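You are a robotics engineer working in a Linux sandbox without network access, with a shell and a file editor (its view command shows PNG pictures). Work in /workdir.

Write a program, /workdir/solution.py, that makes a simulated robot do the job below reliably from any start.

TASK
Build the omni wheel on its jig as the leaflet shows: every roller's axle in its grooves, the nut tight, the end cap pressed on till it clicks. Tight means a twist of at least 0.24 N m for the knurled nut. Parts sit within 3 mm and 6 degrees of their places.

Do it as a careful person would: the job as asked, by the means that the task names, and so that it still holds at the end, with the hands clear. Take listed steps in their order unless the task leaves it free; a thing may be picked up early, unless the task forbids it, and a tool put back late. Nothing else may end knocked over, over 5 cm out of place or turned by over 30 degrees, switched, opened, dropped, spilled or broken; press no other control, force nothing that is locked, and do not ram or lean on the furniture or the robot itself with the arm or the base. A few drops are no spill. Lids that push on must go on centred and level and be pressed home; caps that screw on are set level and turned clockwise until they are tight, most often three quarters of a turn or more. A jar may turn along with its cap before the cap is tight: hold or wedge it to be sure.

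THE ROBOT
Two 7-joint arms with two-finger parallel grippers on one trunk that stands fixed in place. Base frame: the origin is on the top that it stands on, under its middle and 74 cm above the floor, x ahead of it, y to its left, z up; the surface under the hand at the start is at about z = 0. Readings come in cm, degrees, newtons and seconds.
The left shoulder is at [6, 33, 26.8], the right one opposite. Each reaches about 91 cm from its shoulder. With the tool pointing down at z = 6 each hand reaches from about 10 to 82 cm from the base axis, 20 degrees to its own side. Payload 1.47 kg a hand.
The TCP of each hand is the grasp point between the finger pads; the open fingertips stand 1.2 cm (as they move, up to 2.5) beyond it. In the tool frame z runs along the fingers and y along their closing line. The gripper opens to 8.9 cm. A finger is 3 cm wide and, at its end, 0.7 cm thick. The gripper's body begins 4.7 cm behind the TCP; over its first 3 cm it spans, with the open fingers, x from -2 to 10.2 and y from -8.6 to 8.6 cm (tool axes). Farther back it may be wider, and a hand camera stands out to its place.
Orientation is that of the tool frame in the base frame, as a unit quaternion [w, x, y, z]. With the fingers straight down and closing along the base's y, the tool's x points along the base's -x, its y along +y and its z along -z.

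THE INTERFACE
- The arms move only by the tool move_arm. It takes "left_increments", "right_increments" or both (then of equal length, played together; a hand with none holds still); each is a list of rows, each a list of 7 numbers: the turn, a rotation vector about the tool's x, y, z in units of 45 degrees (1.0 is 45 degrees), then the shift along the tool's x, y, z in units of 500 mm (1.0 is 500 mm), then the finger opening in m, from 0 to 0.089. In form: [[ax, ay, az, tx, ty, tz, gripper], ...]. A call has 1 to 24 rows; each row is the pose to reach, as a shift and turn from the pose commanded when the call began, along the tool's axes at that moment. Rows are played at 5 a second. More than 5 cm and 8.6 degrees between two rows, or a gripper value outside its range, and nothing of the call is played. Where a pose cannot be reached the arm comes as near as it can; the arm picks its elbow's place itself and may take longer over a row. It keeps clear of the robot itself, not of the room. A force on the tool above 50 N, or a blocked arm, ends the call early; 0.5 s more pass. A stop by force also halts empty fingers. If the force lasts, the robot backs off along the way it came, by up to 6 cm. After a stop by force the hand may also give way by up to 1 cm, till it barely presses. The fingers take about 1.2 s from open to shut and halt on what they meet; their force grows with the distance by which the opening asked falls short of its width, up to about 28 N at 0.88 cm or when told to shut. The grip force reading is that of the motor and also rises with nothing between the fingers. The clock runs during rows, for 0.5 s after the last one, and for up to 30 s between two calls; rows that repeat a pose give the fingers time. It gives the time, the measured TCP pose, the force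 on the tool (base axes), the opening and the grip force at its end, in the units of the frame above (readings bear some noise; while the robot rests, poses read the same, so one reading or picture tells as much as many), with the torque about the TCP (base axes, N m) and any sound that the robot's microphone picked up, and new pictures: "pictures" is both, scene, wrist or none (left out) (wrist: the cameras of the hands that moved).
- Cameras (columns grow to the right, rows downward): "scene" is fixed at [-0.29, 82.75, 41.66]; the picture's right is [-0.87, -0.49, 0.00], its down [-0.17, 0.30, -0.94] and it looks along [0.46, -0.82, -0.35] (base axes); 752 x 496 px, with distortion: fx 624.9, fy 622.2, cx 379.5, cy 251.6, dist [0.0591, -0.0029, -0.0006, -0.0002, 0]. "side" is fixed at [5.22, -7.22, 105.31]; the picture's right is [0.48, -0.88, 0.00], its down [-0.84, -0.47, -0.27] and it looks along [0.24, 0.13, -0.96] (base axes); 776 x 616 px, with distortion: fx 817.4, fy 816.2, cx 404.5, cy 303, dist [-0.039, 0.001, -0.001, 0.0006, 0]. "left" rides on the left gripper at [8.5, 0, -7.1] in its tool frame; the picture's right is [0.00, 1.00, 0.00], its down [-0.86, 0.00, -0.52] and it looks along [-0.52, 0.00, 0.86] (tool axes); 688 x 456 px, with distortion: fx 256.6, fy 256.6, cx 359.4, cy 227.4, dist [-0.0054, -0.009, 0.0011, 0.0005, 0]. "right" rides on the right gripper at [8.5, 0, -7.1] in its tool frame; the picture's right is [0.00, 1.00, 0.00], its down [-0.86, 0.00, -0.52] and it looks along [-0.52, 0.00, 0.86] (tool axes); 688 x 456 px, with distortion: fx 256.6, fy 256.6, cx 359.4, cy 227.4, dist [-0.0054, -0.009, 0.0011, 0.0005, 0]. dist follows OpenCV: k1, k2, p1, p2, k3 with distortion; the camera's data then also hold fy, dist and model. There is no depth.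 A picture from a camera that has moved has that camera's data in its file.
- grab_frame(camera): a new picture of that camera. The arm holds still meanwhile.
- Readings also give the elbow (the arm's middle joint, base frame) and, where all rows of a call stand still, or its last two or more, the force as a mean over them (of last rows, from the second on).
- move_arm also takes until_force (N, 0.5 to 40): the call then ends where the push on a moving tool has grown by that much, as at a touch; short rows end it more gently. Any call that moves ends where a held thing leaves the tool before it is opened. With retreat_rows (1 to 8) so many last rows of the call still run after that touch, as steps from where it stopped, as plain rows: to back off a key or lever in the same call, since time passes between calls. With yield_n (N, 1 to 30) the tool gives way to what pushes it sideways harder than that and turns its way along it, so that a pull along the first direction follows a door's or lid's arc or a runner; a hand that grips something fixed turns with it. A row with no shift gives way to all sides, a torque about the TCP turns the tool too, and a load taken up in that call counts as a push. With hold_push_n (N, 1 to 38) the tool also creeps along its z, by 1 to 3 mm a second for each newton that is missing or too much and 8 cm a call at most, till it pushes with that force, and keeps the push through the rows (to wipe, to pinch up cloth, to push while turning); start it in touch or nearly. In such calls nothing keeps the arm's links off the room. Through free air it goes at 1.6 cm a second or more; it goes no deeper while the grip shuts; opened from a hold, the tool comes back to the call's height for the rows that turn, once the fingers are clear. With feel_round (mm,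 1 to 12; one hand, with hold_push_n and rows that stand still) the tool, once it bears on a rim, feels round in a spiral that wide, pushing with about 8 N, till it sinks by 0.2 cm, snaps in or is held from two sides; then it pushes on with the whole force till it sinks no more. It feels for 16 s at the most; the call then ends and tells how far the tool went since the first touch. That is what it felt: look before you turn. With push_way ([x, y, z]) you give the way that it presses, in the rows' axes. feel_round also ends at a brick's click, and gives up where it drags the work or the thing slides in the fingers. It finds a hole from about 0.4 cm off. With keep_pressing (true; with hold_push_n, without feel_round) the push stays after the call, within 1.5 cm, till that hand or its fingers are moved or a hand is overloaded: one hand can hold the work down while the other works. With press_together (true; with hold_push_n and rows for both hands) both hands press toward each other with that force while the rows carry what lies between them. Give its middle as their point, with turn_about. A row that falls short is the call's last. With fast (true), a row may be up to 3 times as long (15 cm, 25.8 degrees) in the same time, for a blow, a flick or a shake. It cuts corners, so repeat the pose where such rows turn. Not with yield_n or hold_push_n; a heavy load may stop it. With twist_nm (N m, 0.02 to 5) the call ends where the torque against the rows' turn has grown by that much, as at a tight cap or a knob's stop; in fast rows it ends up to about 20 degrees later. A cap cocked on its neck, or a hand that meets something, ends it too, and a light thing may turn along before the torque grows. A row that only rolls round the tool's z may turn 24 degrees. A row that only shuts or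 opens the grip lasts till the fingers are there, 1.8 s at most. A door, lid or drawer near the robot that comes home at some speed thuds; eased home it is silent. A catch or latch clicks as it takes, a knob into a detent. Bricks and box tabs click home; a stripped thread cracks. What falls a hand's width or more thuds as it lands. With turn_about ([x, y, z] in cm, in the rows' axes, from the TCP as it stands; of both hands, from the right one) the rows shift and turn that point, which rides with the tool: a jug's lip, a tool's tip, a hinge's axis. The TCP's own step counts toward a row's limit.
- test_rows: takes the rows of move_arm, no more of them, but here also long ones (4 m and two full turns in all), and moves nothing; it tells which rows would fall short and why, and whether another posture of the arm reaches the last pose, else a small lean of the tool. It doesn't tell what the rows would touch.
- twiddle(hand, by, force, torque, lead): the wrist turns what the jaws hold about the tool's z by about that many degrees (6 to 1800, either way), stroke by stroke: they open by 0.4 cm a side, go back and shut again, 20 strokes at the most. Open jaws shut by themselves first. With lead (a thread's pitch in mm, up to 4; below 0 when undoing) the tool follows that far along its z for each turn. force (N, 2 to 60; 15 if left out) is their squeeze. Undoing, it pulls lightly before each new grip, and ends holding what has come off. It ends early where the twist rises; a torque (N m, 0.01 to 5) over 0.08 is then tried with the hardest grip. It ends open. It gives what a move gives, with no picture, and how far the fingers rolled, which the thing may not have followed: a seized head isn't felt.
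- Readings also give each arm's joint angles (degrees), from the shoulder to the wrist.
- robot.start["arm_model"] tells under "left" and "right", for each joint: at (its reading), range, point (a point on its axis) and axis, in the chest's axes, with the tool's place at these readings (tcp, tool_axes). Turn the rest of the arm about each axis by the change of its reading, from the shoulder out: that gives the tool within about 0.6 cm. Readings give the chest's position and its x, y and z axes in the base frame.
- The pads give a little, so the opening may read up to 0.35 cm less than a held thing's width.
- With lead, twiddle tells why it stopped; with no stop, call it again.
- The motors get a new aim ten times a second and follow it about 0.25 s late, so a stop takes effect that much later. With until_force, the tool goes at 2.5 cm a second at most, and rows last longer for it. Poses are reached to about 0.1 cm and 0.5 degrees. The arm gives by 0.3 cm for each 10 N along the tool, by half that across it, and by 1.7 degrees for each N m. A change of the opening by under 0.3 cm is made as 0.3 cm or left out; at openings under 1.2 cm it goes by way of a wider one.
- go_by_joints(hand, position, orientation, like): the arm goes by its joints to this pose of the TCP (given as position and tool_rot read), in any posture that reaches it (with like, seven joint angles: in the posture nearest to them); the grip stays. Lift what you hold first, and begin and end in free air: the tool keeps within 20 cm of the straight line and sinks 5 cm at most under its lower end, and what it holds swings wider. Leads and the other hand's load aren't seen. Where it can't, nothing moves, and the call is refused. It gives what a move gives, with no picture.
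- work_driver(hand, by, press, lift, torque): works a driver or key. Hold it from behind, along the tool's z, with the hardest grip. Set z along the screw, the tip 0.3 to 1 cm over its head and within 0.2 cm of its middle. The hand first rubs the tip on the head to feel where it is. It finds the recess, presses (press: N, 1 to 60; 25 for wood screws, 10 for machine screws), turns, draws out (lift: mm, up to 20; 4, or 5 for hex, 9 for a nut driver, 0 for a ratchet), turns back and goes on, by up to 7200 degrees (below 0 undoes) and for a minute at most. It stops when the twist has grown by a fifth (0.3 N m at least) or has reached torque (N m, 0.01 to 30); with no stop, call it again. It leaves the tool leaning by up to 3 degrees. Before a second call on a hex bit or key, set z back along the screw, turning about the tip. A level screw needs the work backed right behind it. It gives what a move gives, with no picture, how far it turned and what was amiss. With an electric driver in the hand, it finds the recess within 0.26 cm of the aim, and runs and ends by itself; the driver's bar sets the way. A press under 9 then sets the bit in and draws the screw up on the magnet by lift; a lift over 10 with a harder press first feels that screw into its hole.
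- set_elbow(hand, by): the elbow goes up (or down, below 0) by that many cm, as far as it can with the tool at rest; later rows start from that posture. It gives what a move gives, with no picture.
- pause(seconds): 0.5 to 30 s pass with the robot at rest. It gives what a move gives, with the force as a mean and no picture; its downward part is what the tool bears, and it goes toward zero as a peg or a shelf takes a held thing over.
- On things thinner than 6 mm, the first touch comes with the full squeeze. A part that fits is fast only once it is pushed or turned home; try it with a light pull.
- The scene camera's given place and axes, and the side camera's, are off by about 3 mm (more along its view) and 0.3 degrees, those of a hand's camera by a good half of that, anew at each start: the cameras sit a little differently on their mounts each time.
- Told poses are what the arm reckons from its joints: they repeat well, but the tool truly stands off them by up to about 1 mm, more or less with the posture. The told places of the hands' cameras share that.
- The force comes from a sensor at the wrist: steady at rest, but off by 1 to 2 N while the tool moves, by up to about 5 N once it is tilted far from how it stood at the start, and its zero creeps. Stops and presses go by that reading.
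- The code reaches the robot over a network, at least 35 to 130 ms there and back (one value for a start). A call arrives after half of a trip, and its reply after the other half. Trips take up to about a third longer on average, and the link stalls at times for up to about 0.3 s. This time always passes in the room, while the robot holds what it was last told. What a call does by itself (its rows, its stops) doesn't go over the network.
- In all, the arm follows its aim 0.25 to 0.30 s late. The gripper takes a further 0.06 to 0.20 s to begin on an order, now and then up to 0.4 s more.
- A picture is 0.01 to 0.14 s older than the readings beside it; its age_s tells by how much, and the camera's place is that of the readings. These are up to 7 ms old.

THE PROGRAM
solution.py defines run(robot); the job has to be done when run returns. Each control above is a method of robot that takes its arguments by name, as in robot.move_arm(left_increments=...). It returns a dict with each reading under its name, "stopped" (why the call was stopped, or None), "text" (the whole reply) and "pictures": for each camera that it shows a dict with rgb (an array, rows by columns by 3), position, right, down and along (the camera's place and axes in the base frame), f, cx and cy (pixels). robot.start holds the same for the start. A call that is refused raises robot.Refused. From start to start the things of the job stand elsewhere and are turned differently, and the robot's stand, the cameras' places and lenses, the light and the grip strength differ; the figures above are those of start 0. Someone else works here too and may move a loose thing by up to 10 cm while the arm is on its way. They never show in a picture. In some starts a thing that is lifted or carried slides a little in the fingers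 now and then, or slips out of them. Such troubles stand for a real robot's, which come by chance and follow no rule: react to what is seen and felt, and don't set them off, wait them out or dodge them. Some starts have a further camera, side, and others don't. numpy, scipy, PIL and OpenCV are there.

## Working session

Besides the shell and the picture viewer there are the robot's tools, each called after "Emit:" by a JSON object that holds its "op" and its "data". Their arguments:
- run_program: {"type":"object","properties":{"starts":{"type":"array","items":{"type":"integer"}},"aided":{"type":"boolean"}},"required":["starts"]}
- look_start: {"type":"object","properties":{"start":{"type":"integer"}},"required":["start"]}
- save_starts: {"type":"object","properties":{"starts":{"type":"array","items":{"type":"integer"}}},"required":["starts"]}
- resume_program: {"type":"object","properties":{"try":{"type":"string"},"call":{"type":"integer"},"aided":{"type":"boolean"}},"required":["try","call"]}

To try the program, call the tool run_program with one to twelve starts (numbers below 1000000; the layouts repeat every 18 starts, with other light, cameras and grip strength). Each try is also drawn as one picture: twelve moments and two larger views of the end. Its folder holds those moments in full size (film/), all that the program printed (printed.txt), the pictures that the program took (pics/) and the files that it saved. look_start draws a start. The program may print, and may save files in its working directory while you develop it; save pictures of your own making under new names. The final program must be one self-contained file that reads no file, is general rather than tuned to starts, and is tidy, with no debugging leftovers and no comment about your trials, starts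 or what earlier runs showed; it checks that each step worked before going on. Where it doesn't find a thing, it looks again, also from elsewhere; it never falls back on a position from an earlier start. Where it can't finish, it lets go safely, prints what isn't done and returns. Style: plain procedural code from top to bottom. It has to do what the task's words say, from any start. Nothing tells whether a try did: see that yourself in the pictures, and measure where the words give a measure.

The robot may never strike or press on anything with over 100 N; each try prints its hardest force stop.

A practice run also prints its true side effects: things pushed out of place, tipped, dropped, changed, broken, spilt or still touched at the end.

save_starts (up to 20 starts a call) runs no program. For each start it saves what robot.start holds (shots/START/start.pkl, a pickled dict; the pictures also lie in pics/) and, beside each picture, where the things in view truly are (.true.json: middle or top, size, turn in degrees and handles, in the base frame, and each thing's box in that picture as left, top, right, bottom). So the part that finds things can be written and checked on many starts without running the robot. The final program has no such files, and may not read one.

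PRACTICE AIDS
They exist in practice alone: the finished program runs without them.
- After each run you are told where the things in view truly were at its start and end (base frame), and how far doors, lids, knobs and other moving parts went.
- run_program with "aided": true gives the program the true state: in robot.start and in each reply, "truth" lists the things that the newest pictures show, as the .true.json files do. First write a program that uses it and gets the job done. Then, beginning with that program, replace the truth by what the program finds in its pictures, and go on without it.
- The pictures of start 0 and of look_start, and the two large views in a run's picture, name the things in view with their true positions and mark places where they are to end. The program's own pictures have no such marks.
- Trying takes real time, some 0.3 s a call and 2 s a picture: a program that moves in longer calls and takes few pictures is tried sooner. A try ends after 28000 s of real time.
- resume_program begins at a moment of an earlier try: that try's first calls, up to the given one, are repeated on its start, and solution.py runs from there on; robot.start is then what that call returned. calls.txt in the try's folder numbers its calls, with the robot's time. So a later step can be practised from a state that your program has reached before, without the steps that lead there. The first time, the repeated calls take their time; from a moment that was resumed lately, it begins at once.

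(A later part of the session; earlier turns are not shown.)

View /workdir/pics/side_0.png

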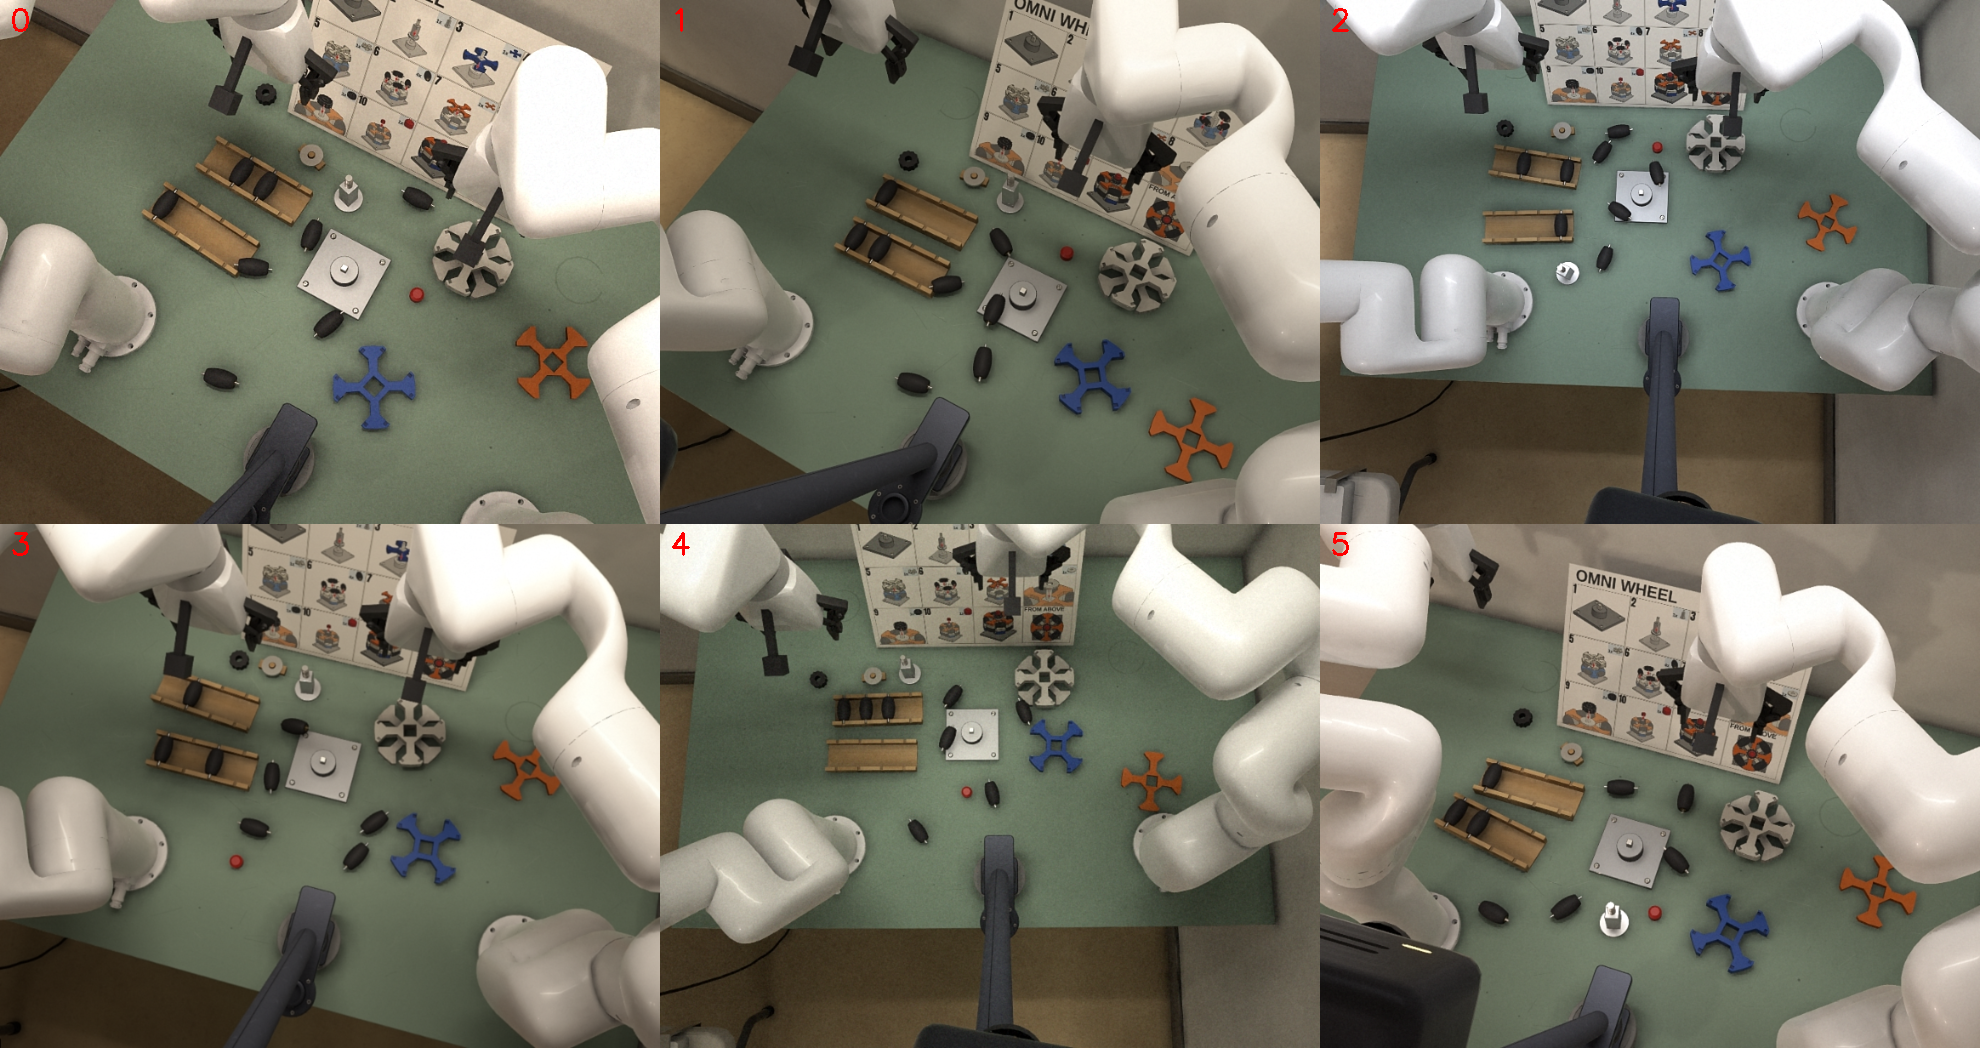

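View /workdir/pics/side_1.png

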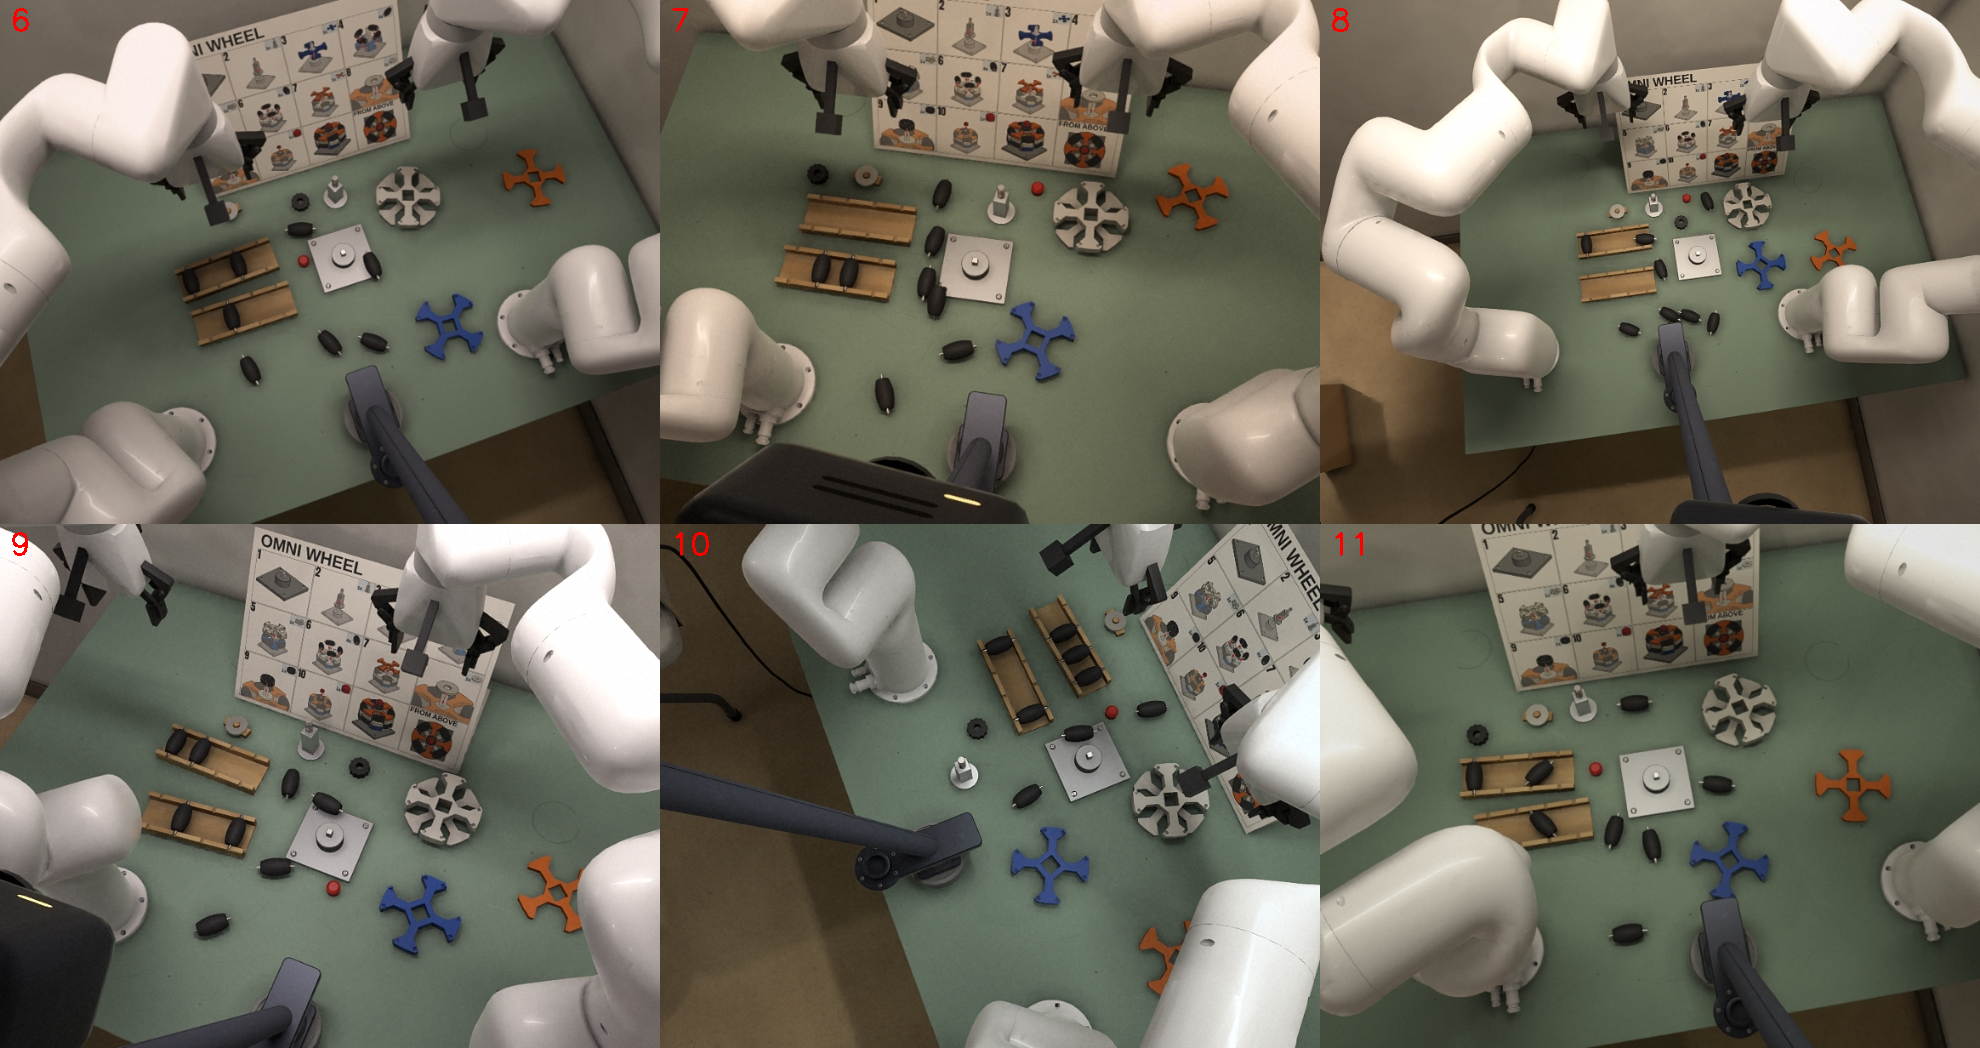

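View /workdir/pics/side_2.png

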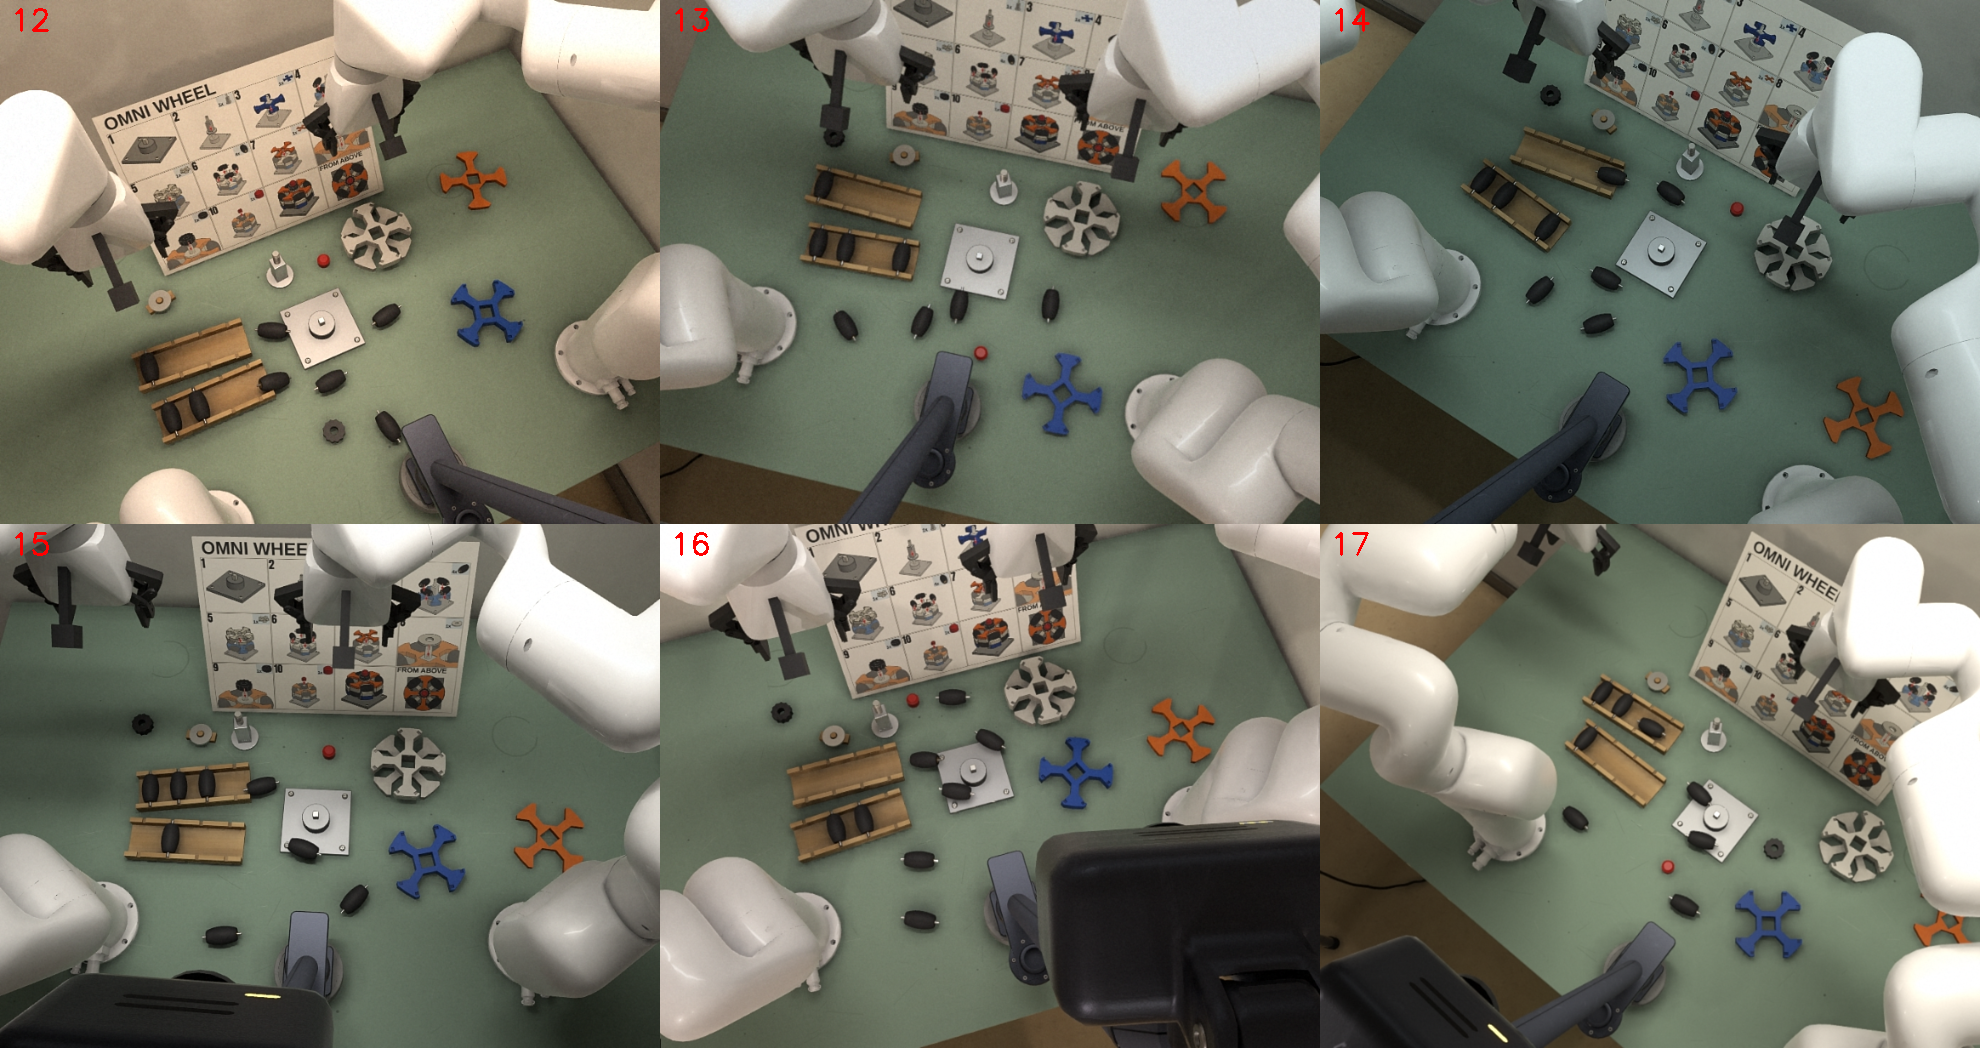

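```bash
mkdir -p /workdir/dev && cd /workdir && cat > dev/base.py <<'EOF'
import numpy as np, cv2, pickle, math, time
from scipy.spatial.transform import Rotation as Rot

S = {"robot": None, "last": None, "cmd": {}, "grip": {}}

def quat_R(q):
    return Rot.from_quat([q[1], q[2], q[3], q[0]]).as_matrix()

def R_quat(R):
    x, y, z, w = Rot.from_matrix(R).as_quat()
    return [float(w), float(x), float(y), float(z)]

def Rz(deg):
    return Rot.from_euler("z", deg, degrees=True).as_matrix()

def down(yaw=0.0, pitch=0.0):
    """Tool pointing down; the camera looks toward yaw; pitch>0 swings the fingers that way."""
    return Rz(yaw) @ Rot.from_euler("y", -pitch, degrees=True).as_matrix() @ np.diag([-1.0, 1.0, -1.0])

def pose(h, r=None):
    r = r or S["last"]
    return np.array(r[h + "_position"], float), quat_R(r[h + "_tool_rot"])

def init(robot):
    S["robot"] = robot
    S["last"] = robot.start
    for h in ("left", "right"):
        S["cmd"][h] = pose(h)
        S["grip"][h] = min(0.089, robot.start[h + "_width"] / 100)

def row(h, p, R, g):
    p0, R0 = S["cmd"][h]
    return [*(Rot.from_matrix(R0.T @ R).as_rotvec(degrees=True) / 45), *(R0.T @ (p - p0) / 50), g]

def path(p0, R0, p, R, step=4.0, turn=8.0):
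    rv = Rot.from_matrix(R0.T @ R).as_rotvec(degrees=True)
    n = max(1, int(math.ceil(max(np.linalg.norm(p - p0) / step, np.linalg.norm(rv) / turn))))
    return [(p0 + (p - p0) * k / n, R0 @ Rot.from_rotvec(rv * k / n, degrees=True).as_matrix()) for k in range(1, n + 1)]

def move(h, p=None, R=None, g=None, step=4.0, turn=8.0, hold=0, pictures=None, **kw):
    p0, R0 = S["cmd"][h]
    p = p0 if p is None else np.array(p, float)
    R = R0 if R is None else R
    if g is not None:
        S["grip"][h] = g / 100
    pts = path(p0, R0, p, R, step, turn) + [(p, R)] * hold
    for i in range(0, len(pts), 24):
        part = pts[i:i + 24]
        a = {h + "_increments": [[float(v) for v in row(h, a_, b_, S["grip"][h])] for a_, b_ in part]}
        if pictures and i + 24 >= len(pts):
            a["pictures"] = pictures
        r = S["last"] = S["robot"].move_arm(**a, **kw)
        S["cmd"][h] = part[-1]
        if r["stopped"] or kw.get("hold_push_n"):
            S["cmd"][h] = pose(h)
            if r["stopped"]:
                print("stopped:", r["stopped"])
                break
    return r

CAM = np.array([8.5, 0, -7.1])
def cam_at(h, cam_pos, R, **kw):
    return move(h, np.array(cam_pos, float) - R @ CAM, R, **kw)

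def look(h, target, dist, yaw, pitch, name=None, up=0.0, g=None):
    """camera looks at target from dist; up = degrees that the target is above the picture's middle"""
    R = down(yaw, pitch)
    a = math.radians(31.2 - up)
    d = R @ np.array([-math.sin(a), 0, math.cos(a)])
    r = cam_at(h, np.array(target) - dist * d, R, hold=1, g=g)
    r = S["robot"].grab_frame(camera=h)
    if name:
        pickle.dump({k: v for k, v in r.items()}, open(name + ".pkl", "wb"))
    return r
EOF
cat > dev/e1.py <<'EOF'
def run(robot):
    init(robot)
    T = {t["name"]: t for t in robot.start["truth"]} if "truth" in robot.start else {}
    print(robot.start.get("truth"))
    r = move("left", [30, 40, 30], down(0))
    print(r["text"])
    # leaflet
    n = 0
    for zf in (0.72, 0.44, 0.16):
        for y in ((20, 10, 0, -10) if n % 8 == 0 else (-10, 0, 10, 20)):
            c = np.array([49.5 + 18.5 * zf, y + 0.5, 26.5 * zf])
            r = look("right", c, 16, 0, 5 if zf < 0.3 else 12, "leaf%02d" % n, up=8)
            print(n, c, r.keys() if n == 0 else "", pose("right", S["last"])[0], S["cmd"]["right"][0])
            n += 1
EOF
cat dev/base.py dev/e1.py > solution.py
```

```text
(no output)
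```

Emit:
{"op": "run_program", "data": {"starts": [2], "aided": true}}

```text
start 2: the program ran to its end; ended at 21 s after 25 calls; force stops 0; side effects: none; picture: runs/002_start2/film.png
truly, at the start (base frame, cm): drive hub middle [12.4, 20.0, 4.5], turned -24.0 degrees; inner spider middle [16.0, -11.0, 0.8], turned -34.0 degrees; middle spider middle [40.5, -9.5, 1.5], turned -90.0 degrees; outer spider middle [24.8, -33.1, 0.5], turned -27.0 degrees; clamp washer middle [42.6, 22.9, 1.2], turned -81.0 degrees; roller middle [33.7, 2.5, 2.2], turned 106.0 degrees; roller middle [42.8, 10.9, 1.4], turned -169.0 degrees; roller middle [15.7, 12.5, 1.4], turned 72.0 degrees; roller middle [22.0, 21.7, 2.0], turned -87.0 degrees; roller middle [38.1, 14.1, 1.4], turned 58.0 degrees; roller middle [34.8, 30.3, 2.0], turned -98.0 degrees; roller middle [25.4, 9.8, 2.2], turned 147.0 degrees; roller middle [33.6, 21.2, 2.0], turned -98.0 degrees; knurled nut middle [43.0, 35.2, 0.7], turned -97.0 degrees; end cap middle [39.7, 2.6, 0.8], turned -81.0 degrees; leaflet middle [58.4, 5.5, 13.3], turned -90.0 degrees
truly, at the end (base frame, cm): drive hub middle [12.4, 20.0, 4.5], turned -24.0 degrees; inner spider middle [16.0, -11.0, 0.8], turned -34.0 degrees; middle spider middle [40.5, -9.5, 1.5], turned -90.0 degrees; outer spider middle [24.8, -33.1, 0.5], turned -27.0 degrees; clamp washer middle [42.6, 22.9, 1.2], turned -81.0 degrees; roller middle [33.7, 2.5, 2.2], turned 106.0 degrees; roller middle [42.8, 10.9, 1.4], turned -169.0 degrees; roller middle [15.7, 12.5, 1.4], turned 72.0 degrees; roller middle [22.0, 21.7, 2.0], turned -87.0 degrees; roller middle [38.1, 14.1, 1.4], turned 58.0 degrees; roller middle [34.8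, 30.3, 2.0], turned -98.0 degrees; roller middle [25.4, 9.8, 2.2], turned 147.0 degrees; roller middle [33.6, 21.2, 2.0], turned -98.0 degrees; knurled nut middle [43.0, 35.2, 0.7], turned -97.0 degrees; end cap middle [39.7, 2.6, 0.8], turned -81.0 degrees; leaflet middle [58.4, 5.5, 13.3], turned -90.0 degrees
: [2.8, 6.0, 2.7], 'yaw': -98.0, 'tilt': 0, 'foot_top_z': [0.6, 3.3]}, {'name': 'roller', 'centre': [25.4, 9.8, 2.2], 'size': [2.8, 6.0, 2.7], 'yaw': 147.0, 'tilt': 0, 'foot_top_z': [0.8, 3.5]}, {'name': 'roller', 'centre': [33.6, 21.2, 2.0], 'size': [2.8, 6.0, 2.7], 'yaw': -98.0, 'tilt': 0, 'foot_top_z': [0.6, 3.3]}, {'name': 'knurled nut', 'centre': [43.0, 35.2, 0.7], 'size': [3.4, 3.4, 1.4], 'yaw': -97.0, 'tilt': 0, 'foot_top_z': [0.0, 1.4]}, {'name': 'end cap', 'centre': [39.7, 2.6, 0.8], 'size': [2.2, 2.2, 1.6], 'yaw': -81.0, 'tilt': 0, 'foot_top_z': [0.0, 1.6]}, {'name': 'leaflet', 'centre': [58.4, 5.5, 13.3], 'size': [42.0, 19.3, 26.5], 'yaw': -90.0, 'tilt': 0, 'foot_top_z': [0.0, 26.5]}]
clock: 1.6
left_position: [29.95, 39.98, 29.95]
left_tool_rot: [0.002, 0.0, 1.0, -0.001]
left_force: [0.1, 0.0, 0.1]
left_wrist_torque: [0.0, 0.02, 0.0]
left_width: 8.88
left_gripper_force: 0.0
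left_joint angles: [62.0, -75.3, -38.6, 138.3, -39.4, 108.0, -143.9]
left_elbow: [-3.9, 58.6, 38.2]
right_position: [38.24, -8.41, 31.4]
right_tool_rot: [0.0, 0.0, 1.0, 0.0]
right_force: [-0.1, 0.0, 0.1]
right_wrist_torque: [0.0, -0.02, 0.0]
right_width: 8.88
right_gripper_force: 0.2
right_joint angles: [45.2, -14.5, -6.9, 117.7, -1.8, 76.6, -141.1]
right_elbow: [4.79, -35.11, 56.49]
left joints allow a turn about the tool's z of: [80.0, -360.0]
chest position: [-0.01, 0.02, 26.82]
chest axes: [[1.0, 0.0001, 0.0], [-0.0001, 1.0, 0.0], [0.0, 0.0, 1.0]]
0 [62.82 20.5  19.08] dict_keys(['stopped', 'text', 'taken', 'truth', 'pictures']) [58.2  14.62 27.76] [63.38751055 20.5        26.97671978]
1 [62.82 10.5  19.08]  [58.21  4.54 27.76] [63.38751055 10.5        26.97671978]
2 [62.82  0.5  19.08]  [58.2  -5.46 27.77] [63.38751055  0.5        26.97671978]
3 [62.82 -9.5  19.08]  [ 58.19 -15.45  27.82] [63.38751055 -9.5        26.97671978]
4 [57.64 -9.5  11.66]  [ 52.66 -15.41  20.55] [58.20751055 -9.5        19.55671978]
5 [57.64  0.5  11.66]  [52.72 -5.35 20.58] [58.20751055  0.5        19.55671978]
6 [57.64 10.5  11.66]  [52.72  4.56 20.55] [58.20751055 10.5        19.55671978]
7 [57.64 20.5  11.66]  [52.67 14.6  20.52] [58.20751055 20.5        19.55671978]
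8 [52.46 20.5   4.24]  [48.18 14.6  13.27] [53.98564847 20.5        12.00869669]
9 [52.46 10.5   4.24]  [48.19  4.63 13.21] [53.98564847 10.5        12.00869669]
10 [52.46  0.5   4.24]  [48.2  -5.45 13.26] [53.98564847  0.5        12.00869669]
11 [52.46 -9.5   4.24]  [ 48.18 -15.45  13.21] [53.98564847 -9.5        12.00869669]
```

```bash
cd /workdir; ls runs/002_start2 runs/002_start2/*/; cat runs/002_start2/calls.txt | cut -c1-400; python3 -c "
import pickle
s=pickle.load(open('shots/2/start.pkl','rb')); print(s['text'])
r=pickle.load(open('runs/002_start2/leaf00.pkl','rb')); print(r['text'], r['taken'])"
```

```text
runs/002_start2:
calls.txt
film
film.png
leaf00.pkl
leaf01.pkl
leaf02.pkl
leaf03.pkl
leaf04.pkl
leaf05.pkl
leaf06.pkl
leaf07.pkl
leaf08.pkl
leaf09.pkl
leaf10.pkl
leaf11.pkl
pics
printed.txt
solution.py

runs/002_start2/film/:
00_0s.png
01_0s.png
02_6s.png
03_6s.png
04_6s.png
05_12s.png
06_12s.png
07_18s.png
08_18s.png
09_18s.png
10_21s.png
11_21s.png

runs/002_start2/pics/:
000_left.json
000_left.png
000_right.json
000_right.png
000_scene.json
000_scene.png
000_side.json
000_side.png
003_right.json
003_right.png
006_right.json
006_right.png
008_right.json
008_right.png
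010_right.json
010_right.png
012_right.json
012_right.png
015_right.json
015_right.png
017_right.json
017_right.png
019_right.json
019_right.png
021_right.json
021_right.png
024_right.json
024_right.png
026_right.json
026_right.png
028_right.json
028_right.png
1 1.6 s move_arm
2 4.2 s move_arm
3 4.3 s grab_frame
4 6.1 s move_arm
5 6.1 s grab_frame
6 7.5 s move_arm
7 7.6 s grab_frame
8 9.1 s move_arm
9 9.2 s grab_frame
10 10.6 s move_arm
11 10.7 s grab_frame
12 12.2 s move_arm
13 12.3 s grab_frame
14 13.7 s move_arm
15 13.8 s grab_frame
16 15.2 s move_arm
17 15.2 s grab_frame
18 16.6 s move_arm
19 16.7 s grab_frame
20 18.1 s move_arm
21 18.2 s grab_frame
22 19.6 s move_arm
23 19.6 s grab_frame
24 21.2 s move_arm
25 21.3 s grab_frame
clock: 0.0
left_position: [38.57, 25.56, 35.75]
left_tool_rot: [0.001, 0.0, 1.0, 0.0]
left_force: [0.0, 0.0, 0.0]
left_wrist_torque: [0.0, 0.0, 0.0]
left_width: 8.88
left_gripper_force: 0.1
left_joint angles: [83.1, -46.9, -43.6, 119.6, -30.5, 97.0, -134.1]
left_elbow: [7.3, 52.11, 49.6]
right_position: [38.25, -8.41, 31.41]
right_tool_rot: [0.0, 0.0, 1.0, 0.0]
right_force: [0.0, 0.0, 0.0]
right_wrist_torque: [0.0, 0.0, 0.0]
right_width: 8.88
right_gripper_force: 0.0
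right_joint angles: [45.2, -14.4, -6.9, 117.7, -1.8, 76.6, -141.1]
right_elbow: [4.89, -35.02, 56.52]
chest position: [-0.01, 0.02, 26.82]
chest axes: [[1.0, 0.0, 0.0], [0.0, 1.0, 0.0], [0.0, 0.0, 1.0]]
taken 
```

View /workdir/runs/002_start2/film.png

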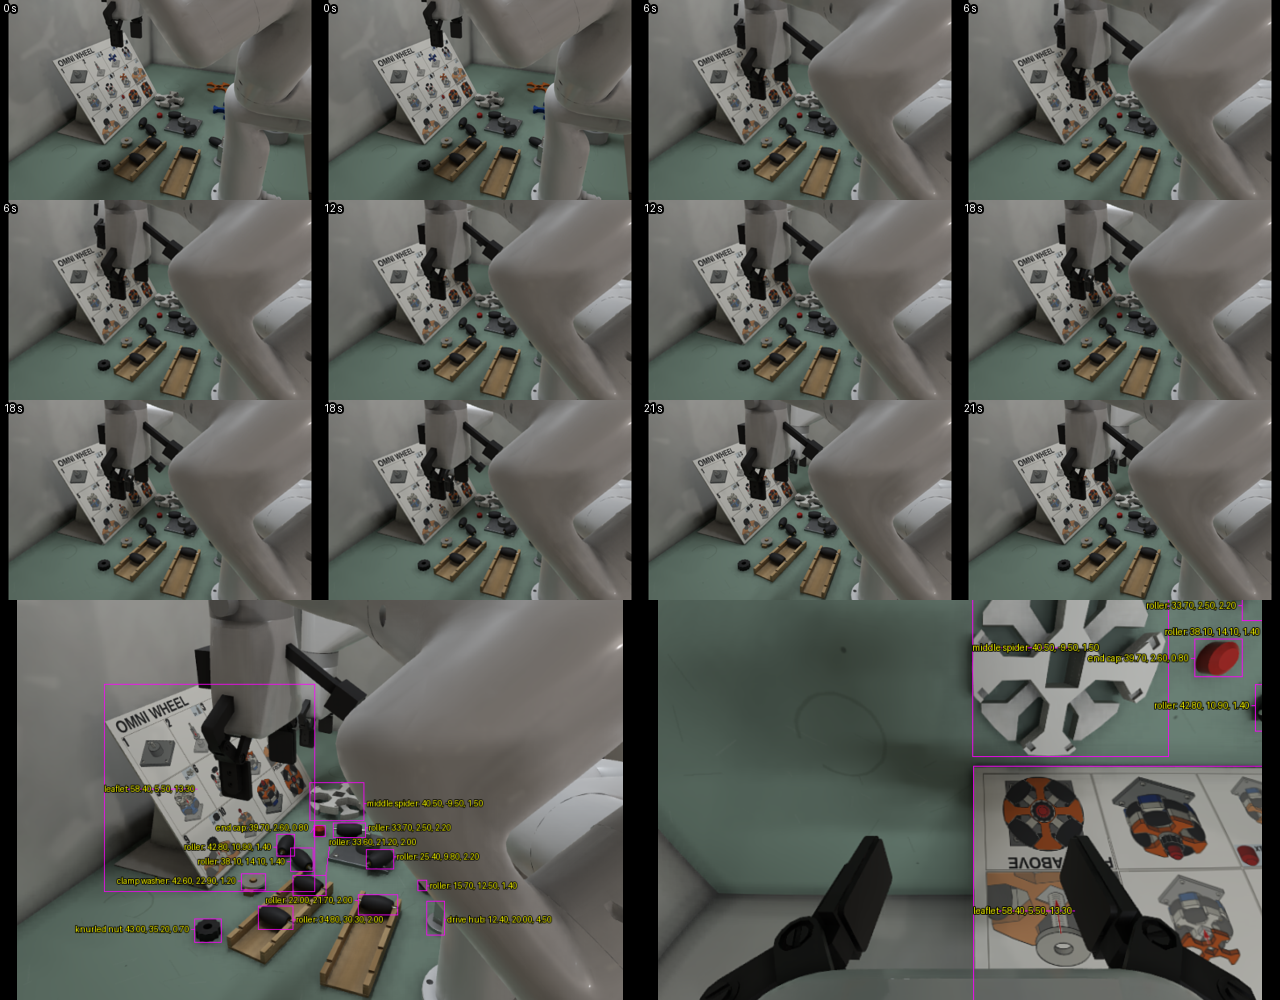

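```bash
cd /workdir; python3 -c "
import cv2,numpy as np,pickle
ims=[pickle.load(open('runs/002_start2/leaf%02d.pkl'%i,'rb'))['pictures']['right']['rgb'][::-1,::-1,::-1] for i in range(12)]
cv2.imwrite('pics/a.png',np.vstack([np.hstack([ims[0],ims[1],ims[2]]),np.hstack([ims[7],ims[6],ims[5]]),np.hstack([ims[8],ims[9],ims[10]])]))
"
```

```text
(no output)
```

View /workdir/pics/a.png

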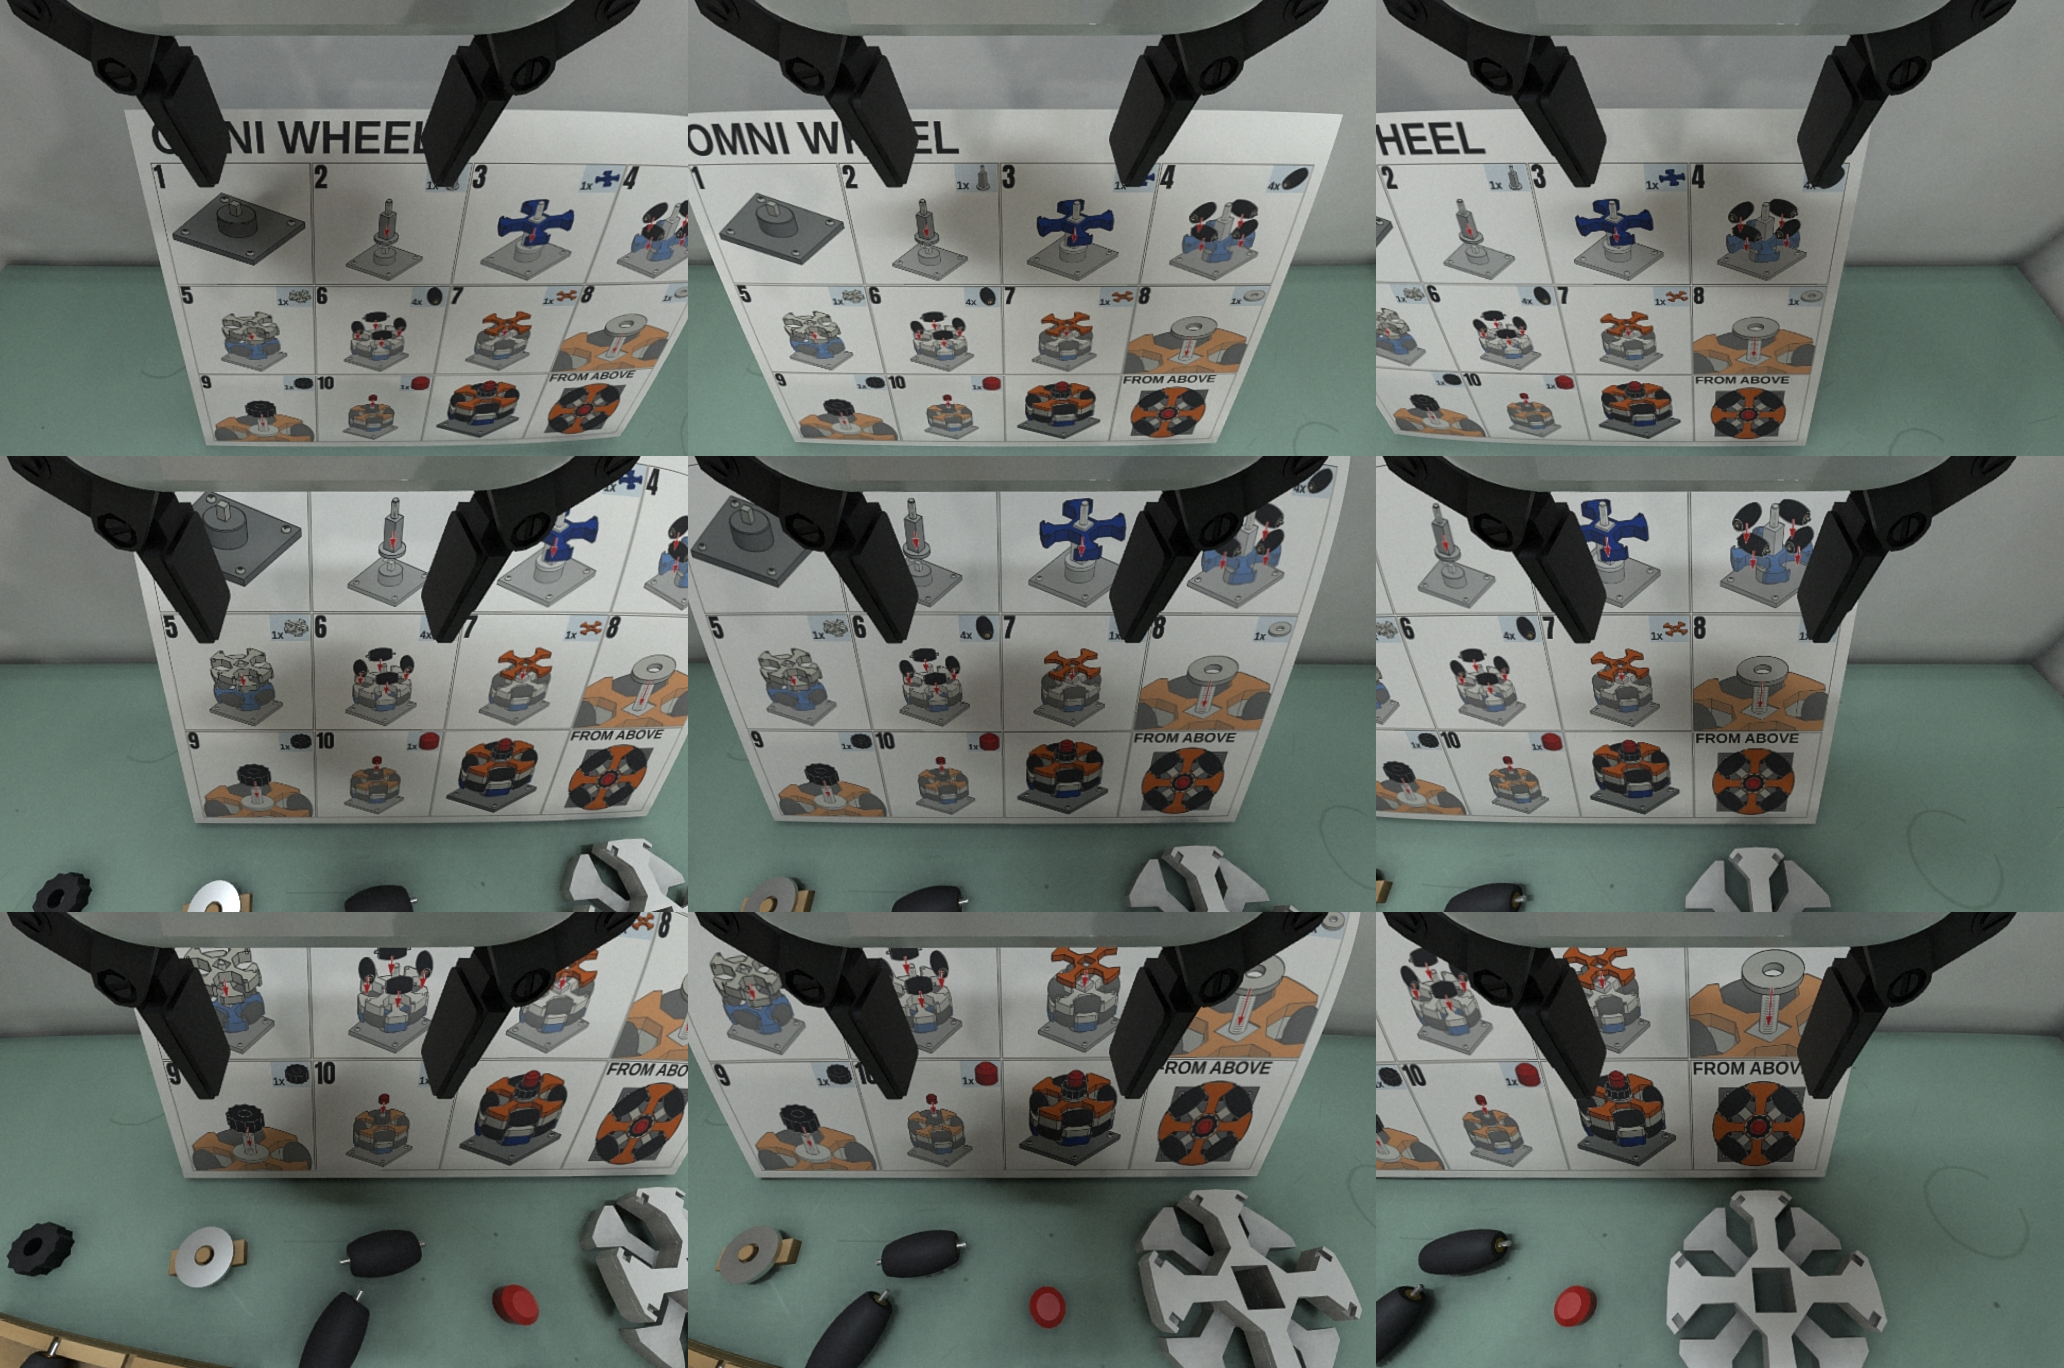

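```bash
cd /workdir && python3 - <<'EOF'
s=open('dev/base.py').read()
s=s.replace('''        S["cmd"][h] = part[-1]
''','''        S["cmd"][h] = part[-1]
        ex = extra(r)
        if ex: print("   TEXT:", ex)
        if np.linalg.norm(pose(h)[0] - part[-1][0]) > 0.5 and not r["stopped"] and not kw.get("hold_push_n"):
            print("   short:", h, pose(h)[0], part[-1][0].round(2))
            S["cmd"][h] = pose(h)
            break
''')
s=s.replace('def init(robot):','''def extra(r):
    return " | ".join(l for l in r["text"].splitlines() if not l.startswith(("clock", "left_", "right_", "chest", "left joints", "right joints")))

def init(robot):''')
open('dev/base.py','w').write(s)
EOF
cat > dev/e2.py <<'EOF'
def run(robot):
    init(robot)
    T = {t["name"]: np.array(t["centre"]) for t in robot.start["truth"]}
    move("left", [30, 45, 30], down(0))
    jig = np.array([29.5, 5.5, 2.0])
    def views(h, name, c, specs):
        for i, (d, yaw, pitch, up) in enumerate(specs):
            r = look(h, c, d, yaw, pitch, "%s_%d" % (name, i), up=up, g=8.9)
            print(name, i, pose(h)[0], S["last"][h + "_joint angles"])
    sp = [(14, 0, 0, 31), (14, 0, 0, 10), (14, 45, 0, 10), (14, 90, 0, 10), (16, 0, 20, 15), (16, 60, 20, 15)]
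    views("right", "outer", T["outer spider"], sp)
    views("right", "inner", T["inner spider"], sp)
    views("right", "middle", T["middle spider"], [(14, 0, 0, 31), (15, 0, 0, 15), (15, 45, 0, 15), (15, 90, 0, 15), (17, 90, 20, 20), (17, 60, 20, 20)])
    views("right", "jig", jig, [(14, 0, 0, 31), (15, 0, 0, 15), (15, 45, 0, 15), (15, 90, 0, 15), (17, 90, 20, 20), (17, 45, 20, 20)])
    move("right", S["cmd"]["right"][0] + [0, 0, 10])
    move("right", [30, -35, 30], down(0))
    views("left", "nut", T["knurled nut"], [(11, 0, 0, 31), (13, 0, 0, 15), (13, -45, 20, 20), (15, -45, 35, 30)])
    views("left", "washer", T["clamp washer"], [(11, 0, 0, 31), (13, 0, 0, 15), (13, -45, 20, 20), (15, -90, 35, 30)])
    views("left", "cap", T["end cap"], [(13, -90, 0, 31), (14, -90, 0, 15), (15, -90, 20, 20)])
    move("left", S["cmd"]["left"][0] + [0, 0, 10])
    views("left", "hub", T["drive hub"], [(19, -90, 0, 31), (20, -90, 0, 20), (20, -135, 10, 20), (20, -160, 25, 30)])
EOF
cat dev/base.py dev/e2.py > solution.py
```

```text
(no output)
```

Emit:
{"op": "run_program", "data": {"starts": [2], "aided": true}}

```text
start 2: the program ran to its end; ended at 60 s after 82 calls; force stops 0; side effects: pressed on wallx+ with the arm or base; picture: runs/003_start2/film.png
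truly, at the start (base frame, cm): drive hub middle [12.4, 20.0, 4.5], turned -24.0 degrees; inner spider middle [16.0, -11.0, 0.8], turned -34.0 degrees; middle spider middle [40.5, -9.5, 1.5], turned -90.0 degrees; outer spider middle [24.8, -33.1, 0.5], turned -27.0 degrees; clamp washer middle [42.6, 22.9, 1.2], turned -81.0 degrees; roller middle [33.7, 2.5, 2.2], turned 106.0 degrees; roller middle [42.8, 10.9, 1.4], turned -169.0 degrees; roller middle [15.7, 12.5, 1.4], turned 72.0 degrees; roller middle [22.0, 21.7, 2.0], turned -87.0 degrees; roller middle [38.1, 14.1, 1.4], turned 58.0 degrees; roller middle [34.8, 30.3, 2.0], turned -98.0 degrees; roller middle [25.4, 9.8, 2.2], turned 147.0 degrees; roller middle [33.6, 21.2, 2.0], turned -98.0 degrees; knurled nut middle [43.0, 35.2, 0.7], turned -97.0 degrees; end cap middle [39.7, 2.6, 0.8], turned -81.0 degrees; leaflet middle [58.4, 5.5, 13.3], turned -90.0 degrees
truly, at the end (base frame, cm): drive hub middle [12.4, 20.0, 4.5], turned -24.0 degrees; inner spider middle [16.0, -11.0, 0.8], turned -34.0 degrees; middle spider middle [40.5, -9.5, 1.5], turned -90.0 degrees; outer spider middle [24.8, -33.1, 0.5], turned -27.0 degrees; clamp washer middle [42.6, 22.9, 1.2], turned -81.0 degrees; roller middle [33.7, 2.5, 2.2], turned 106.0 degrees; roller middle [42.8, 10.9, 1.4], turned -169.0 degrees; roller middle [15.7, 12.5, 1.4], turned 72.0 degrees; roller middle [22.0, 21.7, 2.0], turned -87.0 degrees; roller middle [38.1, 14.1, 1.4], turned 58.0 degrees; roller middle [34.8, 30.3, 2.0], turned -98.0 degrees; roller middle [25.4, 9.8, 2.2], turned 147.0 degrees; roller middle [33.6, 21.2, 2.0], turned -98.0 degrees; knurled nut middle [43.0, 35.2, 0.7], turned -97.0 degrees; end cap middle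 [39.7, 2.6, 0.8], turned -81.0 degrees; roller holder middle [21.7, 28.6, 1.1], turned -87.0 degrees
s at the shoulder); short by 1.0 cm and 10.0 degrees) | the right forearm leant on something, up to 31 N | hardest press of base, trunk or arm so far: 109 N | stops so far: 24
   short: left [44.43 20.42  9.69] [42.6  20.72 12.36]
washer 3 [44.43 20.42  9.69] [94.2, -91.5, -85.4, 147.7, -87.4, 69.6, -175.2]
   TEXT: the right forearm leant on something, up to 33 N | hardest press of base, trunk or arm so far: 109 N | stops so far: 24
cap 0 [39.74 -5.83  6.64] [163.2, -85.5, -86.2, 111.3, -84.4, 92.0, -175.5]
   TEXT: the right forearm leant on something, up to 38 N | hardest press of base, trunk or arm so far: 109 N | stops so far: 24
cap 1 [39.68 -2.02  7.12] [156.8, -93.3, -80.9, 117.5, -88.7, 99.6, -175.5]
   TEXT: left hand out of reach, approached as far as the arm can: row 1 (row 1: joint 7 at its end (1 is at the shoulder); short by 1.1 cm and 7.0 degrees) | the right forearm leant on something, up to 18 N | hardest press of base, trunk or arm so far: 109 N | stops so far: 24
   short: left [39.55 -1.98  7.12] [39.7  -0.05  9.87]
cap 2 [39.55 -1.98  7.12] [156.7, -93.2, -81.0, 117.8, -88.7, 99.6, -175.4]
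   TEXT: the right forearm leant on something, up to 19 N | hardest press of base, trunk or arm so far: 109 N | stops so far: 24
   TEXT: the right forearm leant on something, up to 40 N | hardest press of base, trunk or arm so far: 109 N | stops so far: 24
hub 0 [12.45 11.59 16.36] [145.3, -93.3, -53.4, 160.7, -56.0, 104.7, -140.3]
   TEXT: the right forearm leant on something, up to 42 N | hardest press of base, trunk or arm so far: 109 N | stops so far: 24
hub 1 [12.42 15.4  16.92] [138.9, -99.4, -47.2, 164.9, -50.2, 109.5, -142.6]
   TEXT: left hand out of reach, approached as far as the arm can: row 5 (row 5: joint 2, 7 at its end (1 is at the shoulder); short by 0.3 cm and 4.0 degrees) | the right forearm leant on something, up to 34 N | hardest press of base, trunk or arm so far: 109 N | stops so far: 24
   short: left [11.08 17.48 17.45] [10.72 18.32 17.63]
hub 2 [11.08 17.48 17.45] [137.3, -115.9, -42.4, 168.8, -46.9, 116.5, -175.4]
   TEXT: left hand out of reach, approached as far as the arm can: row 1 (row 1: joint 2, 7 at its end (1 is at the shoulder); short by 0.4 cm and 6.0 degrees) | the right forearm leant on something, up to 25 N | hardest press of base, trunk or arm so far: 109 N | stops so far: 24
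   short: left [11.   17.47 17.55] [10.64 19.36 19.6 ]
hub 3 [11.   17.47 17.55] [137.7, -115.5, -42.2, 168.6, -46.8, 116.4, -175.5]
```

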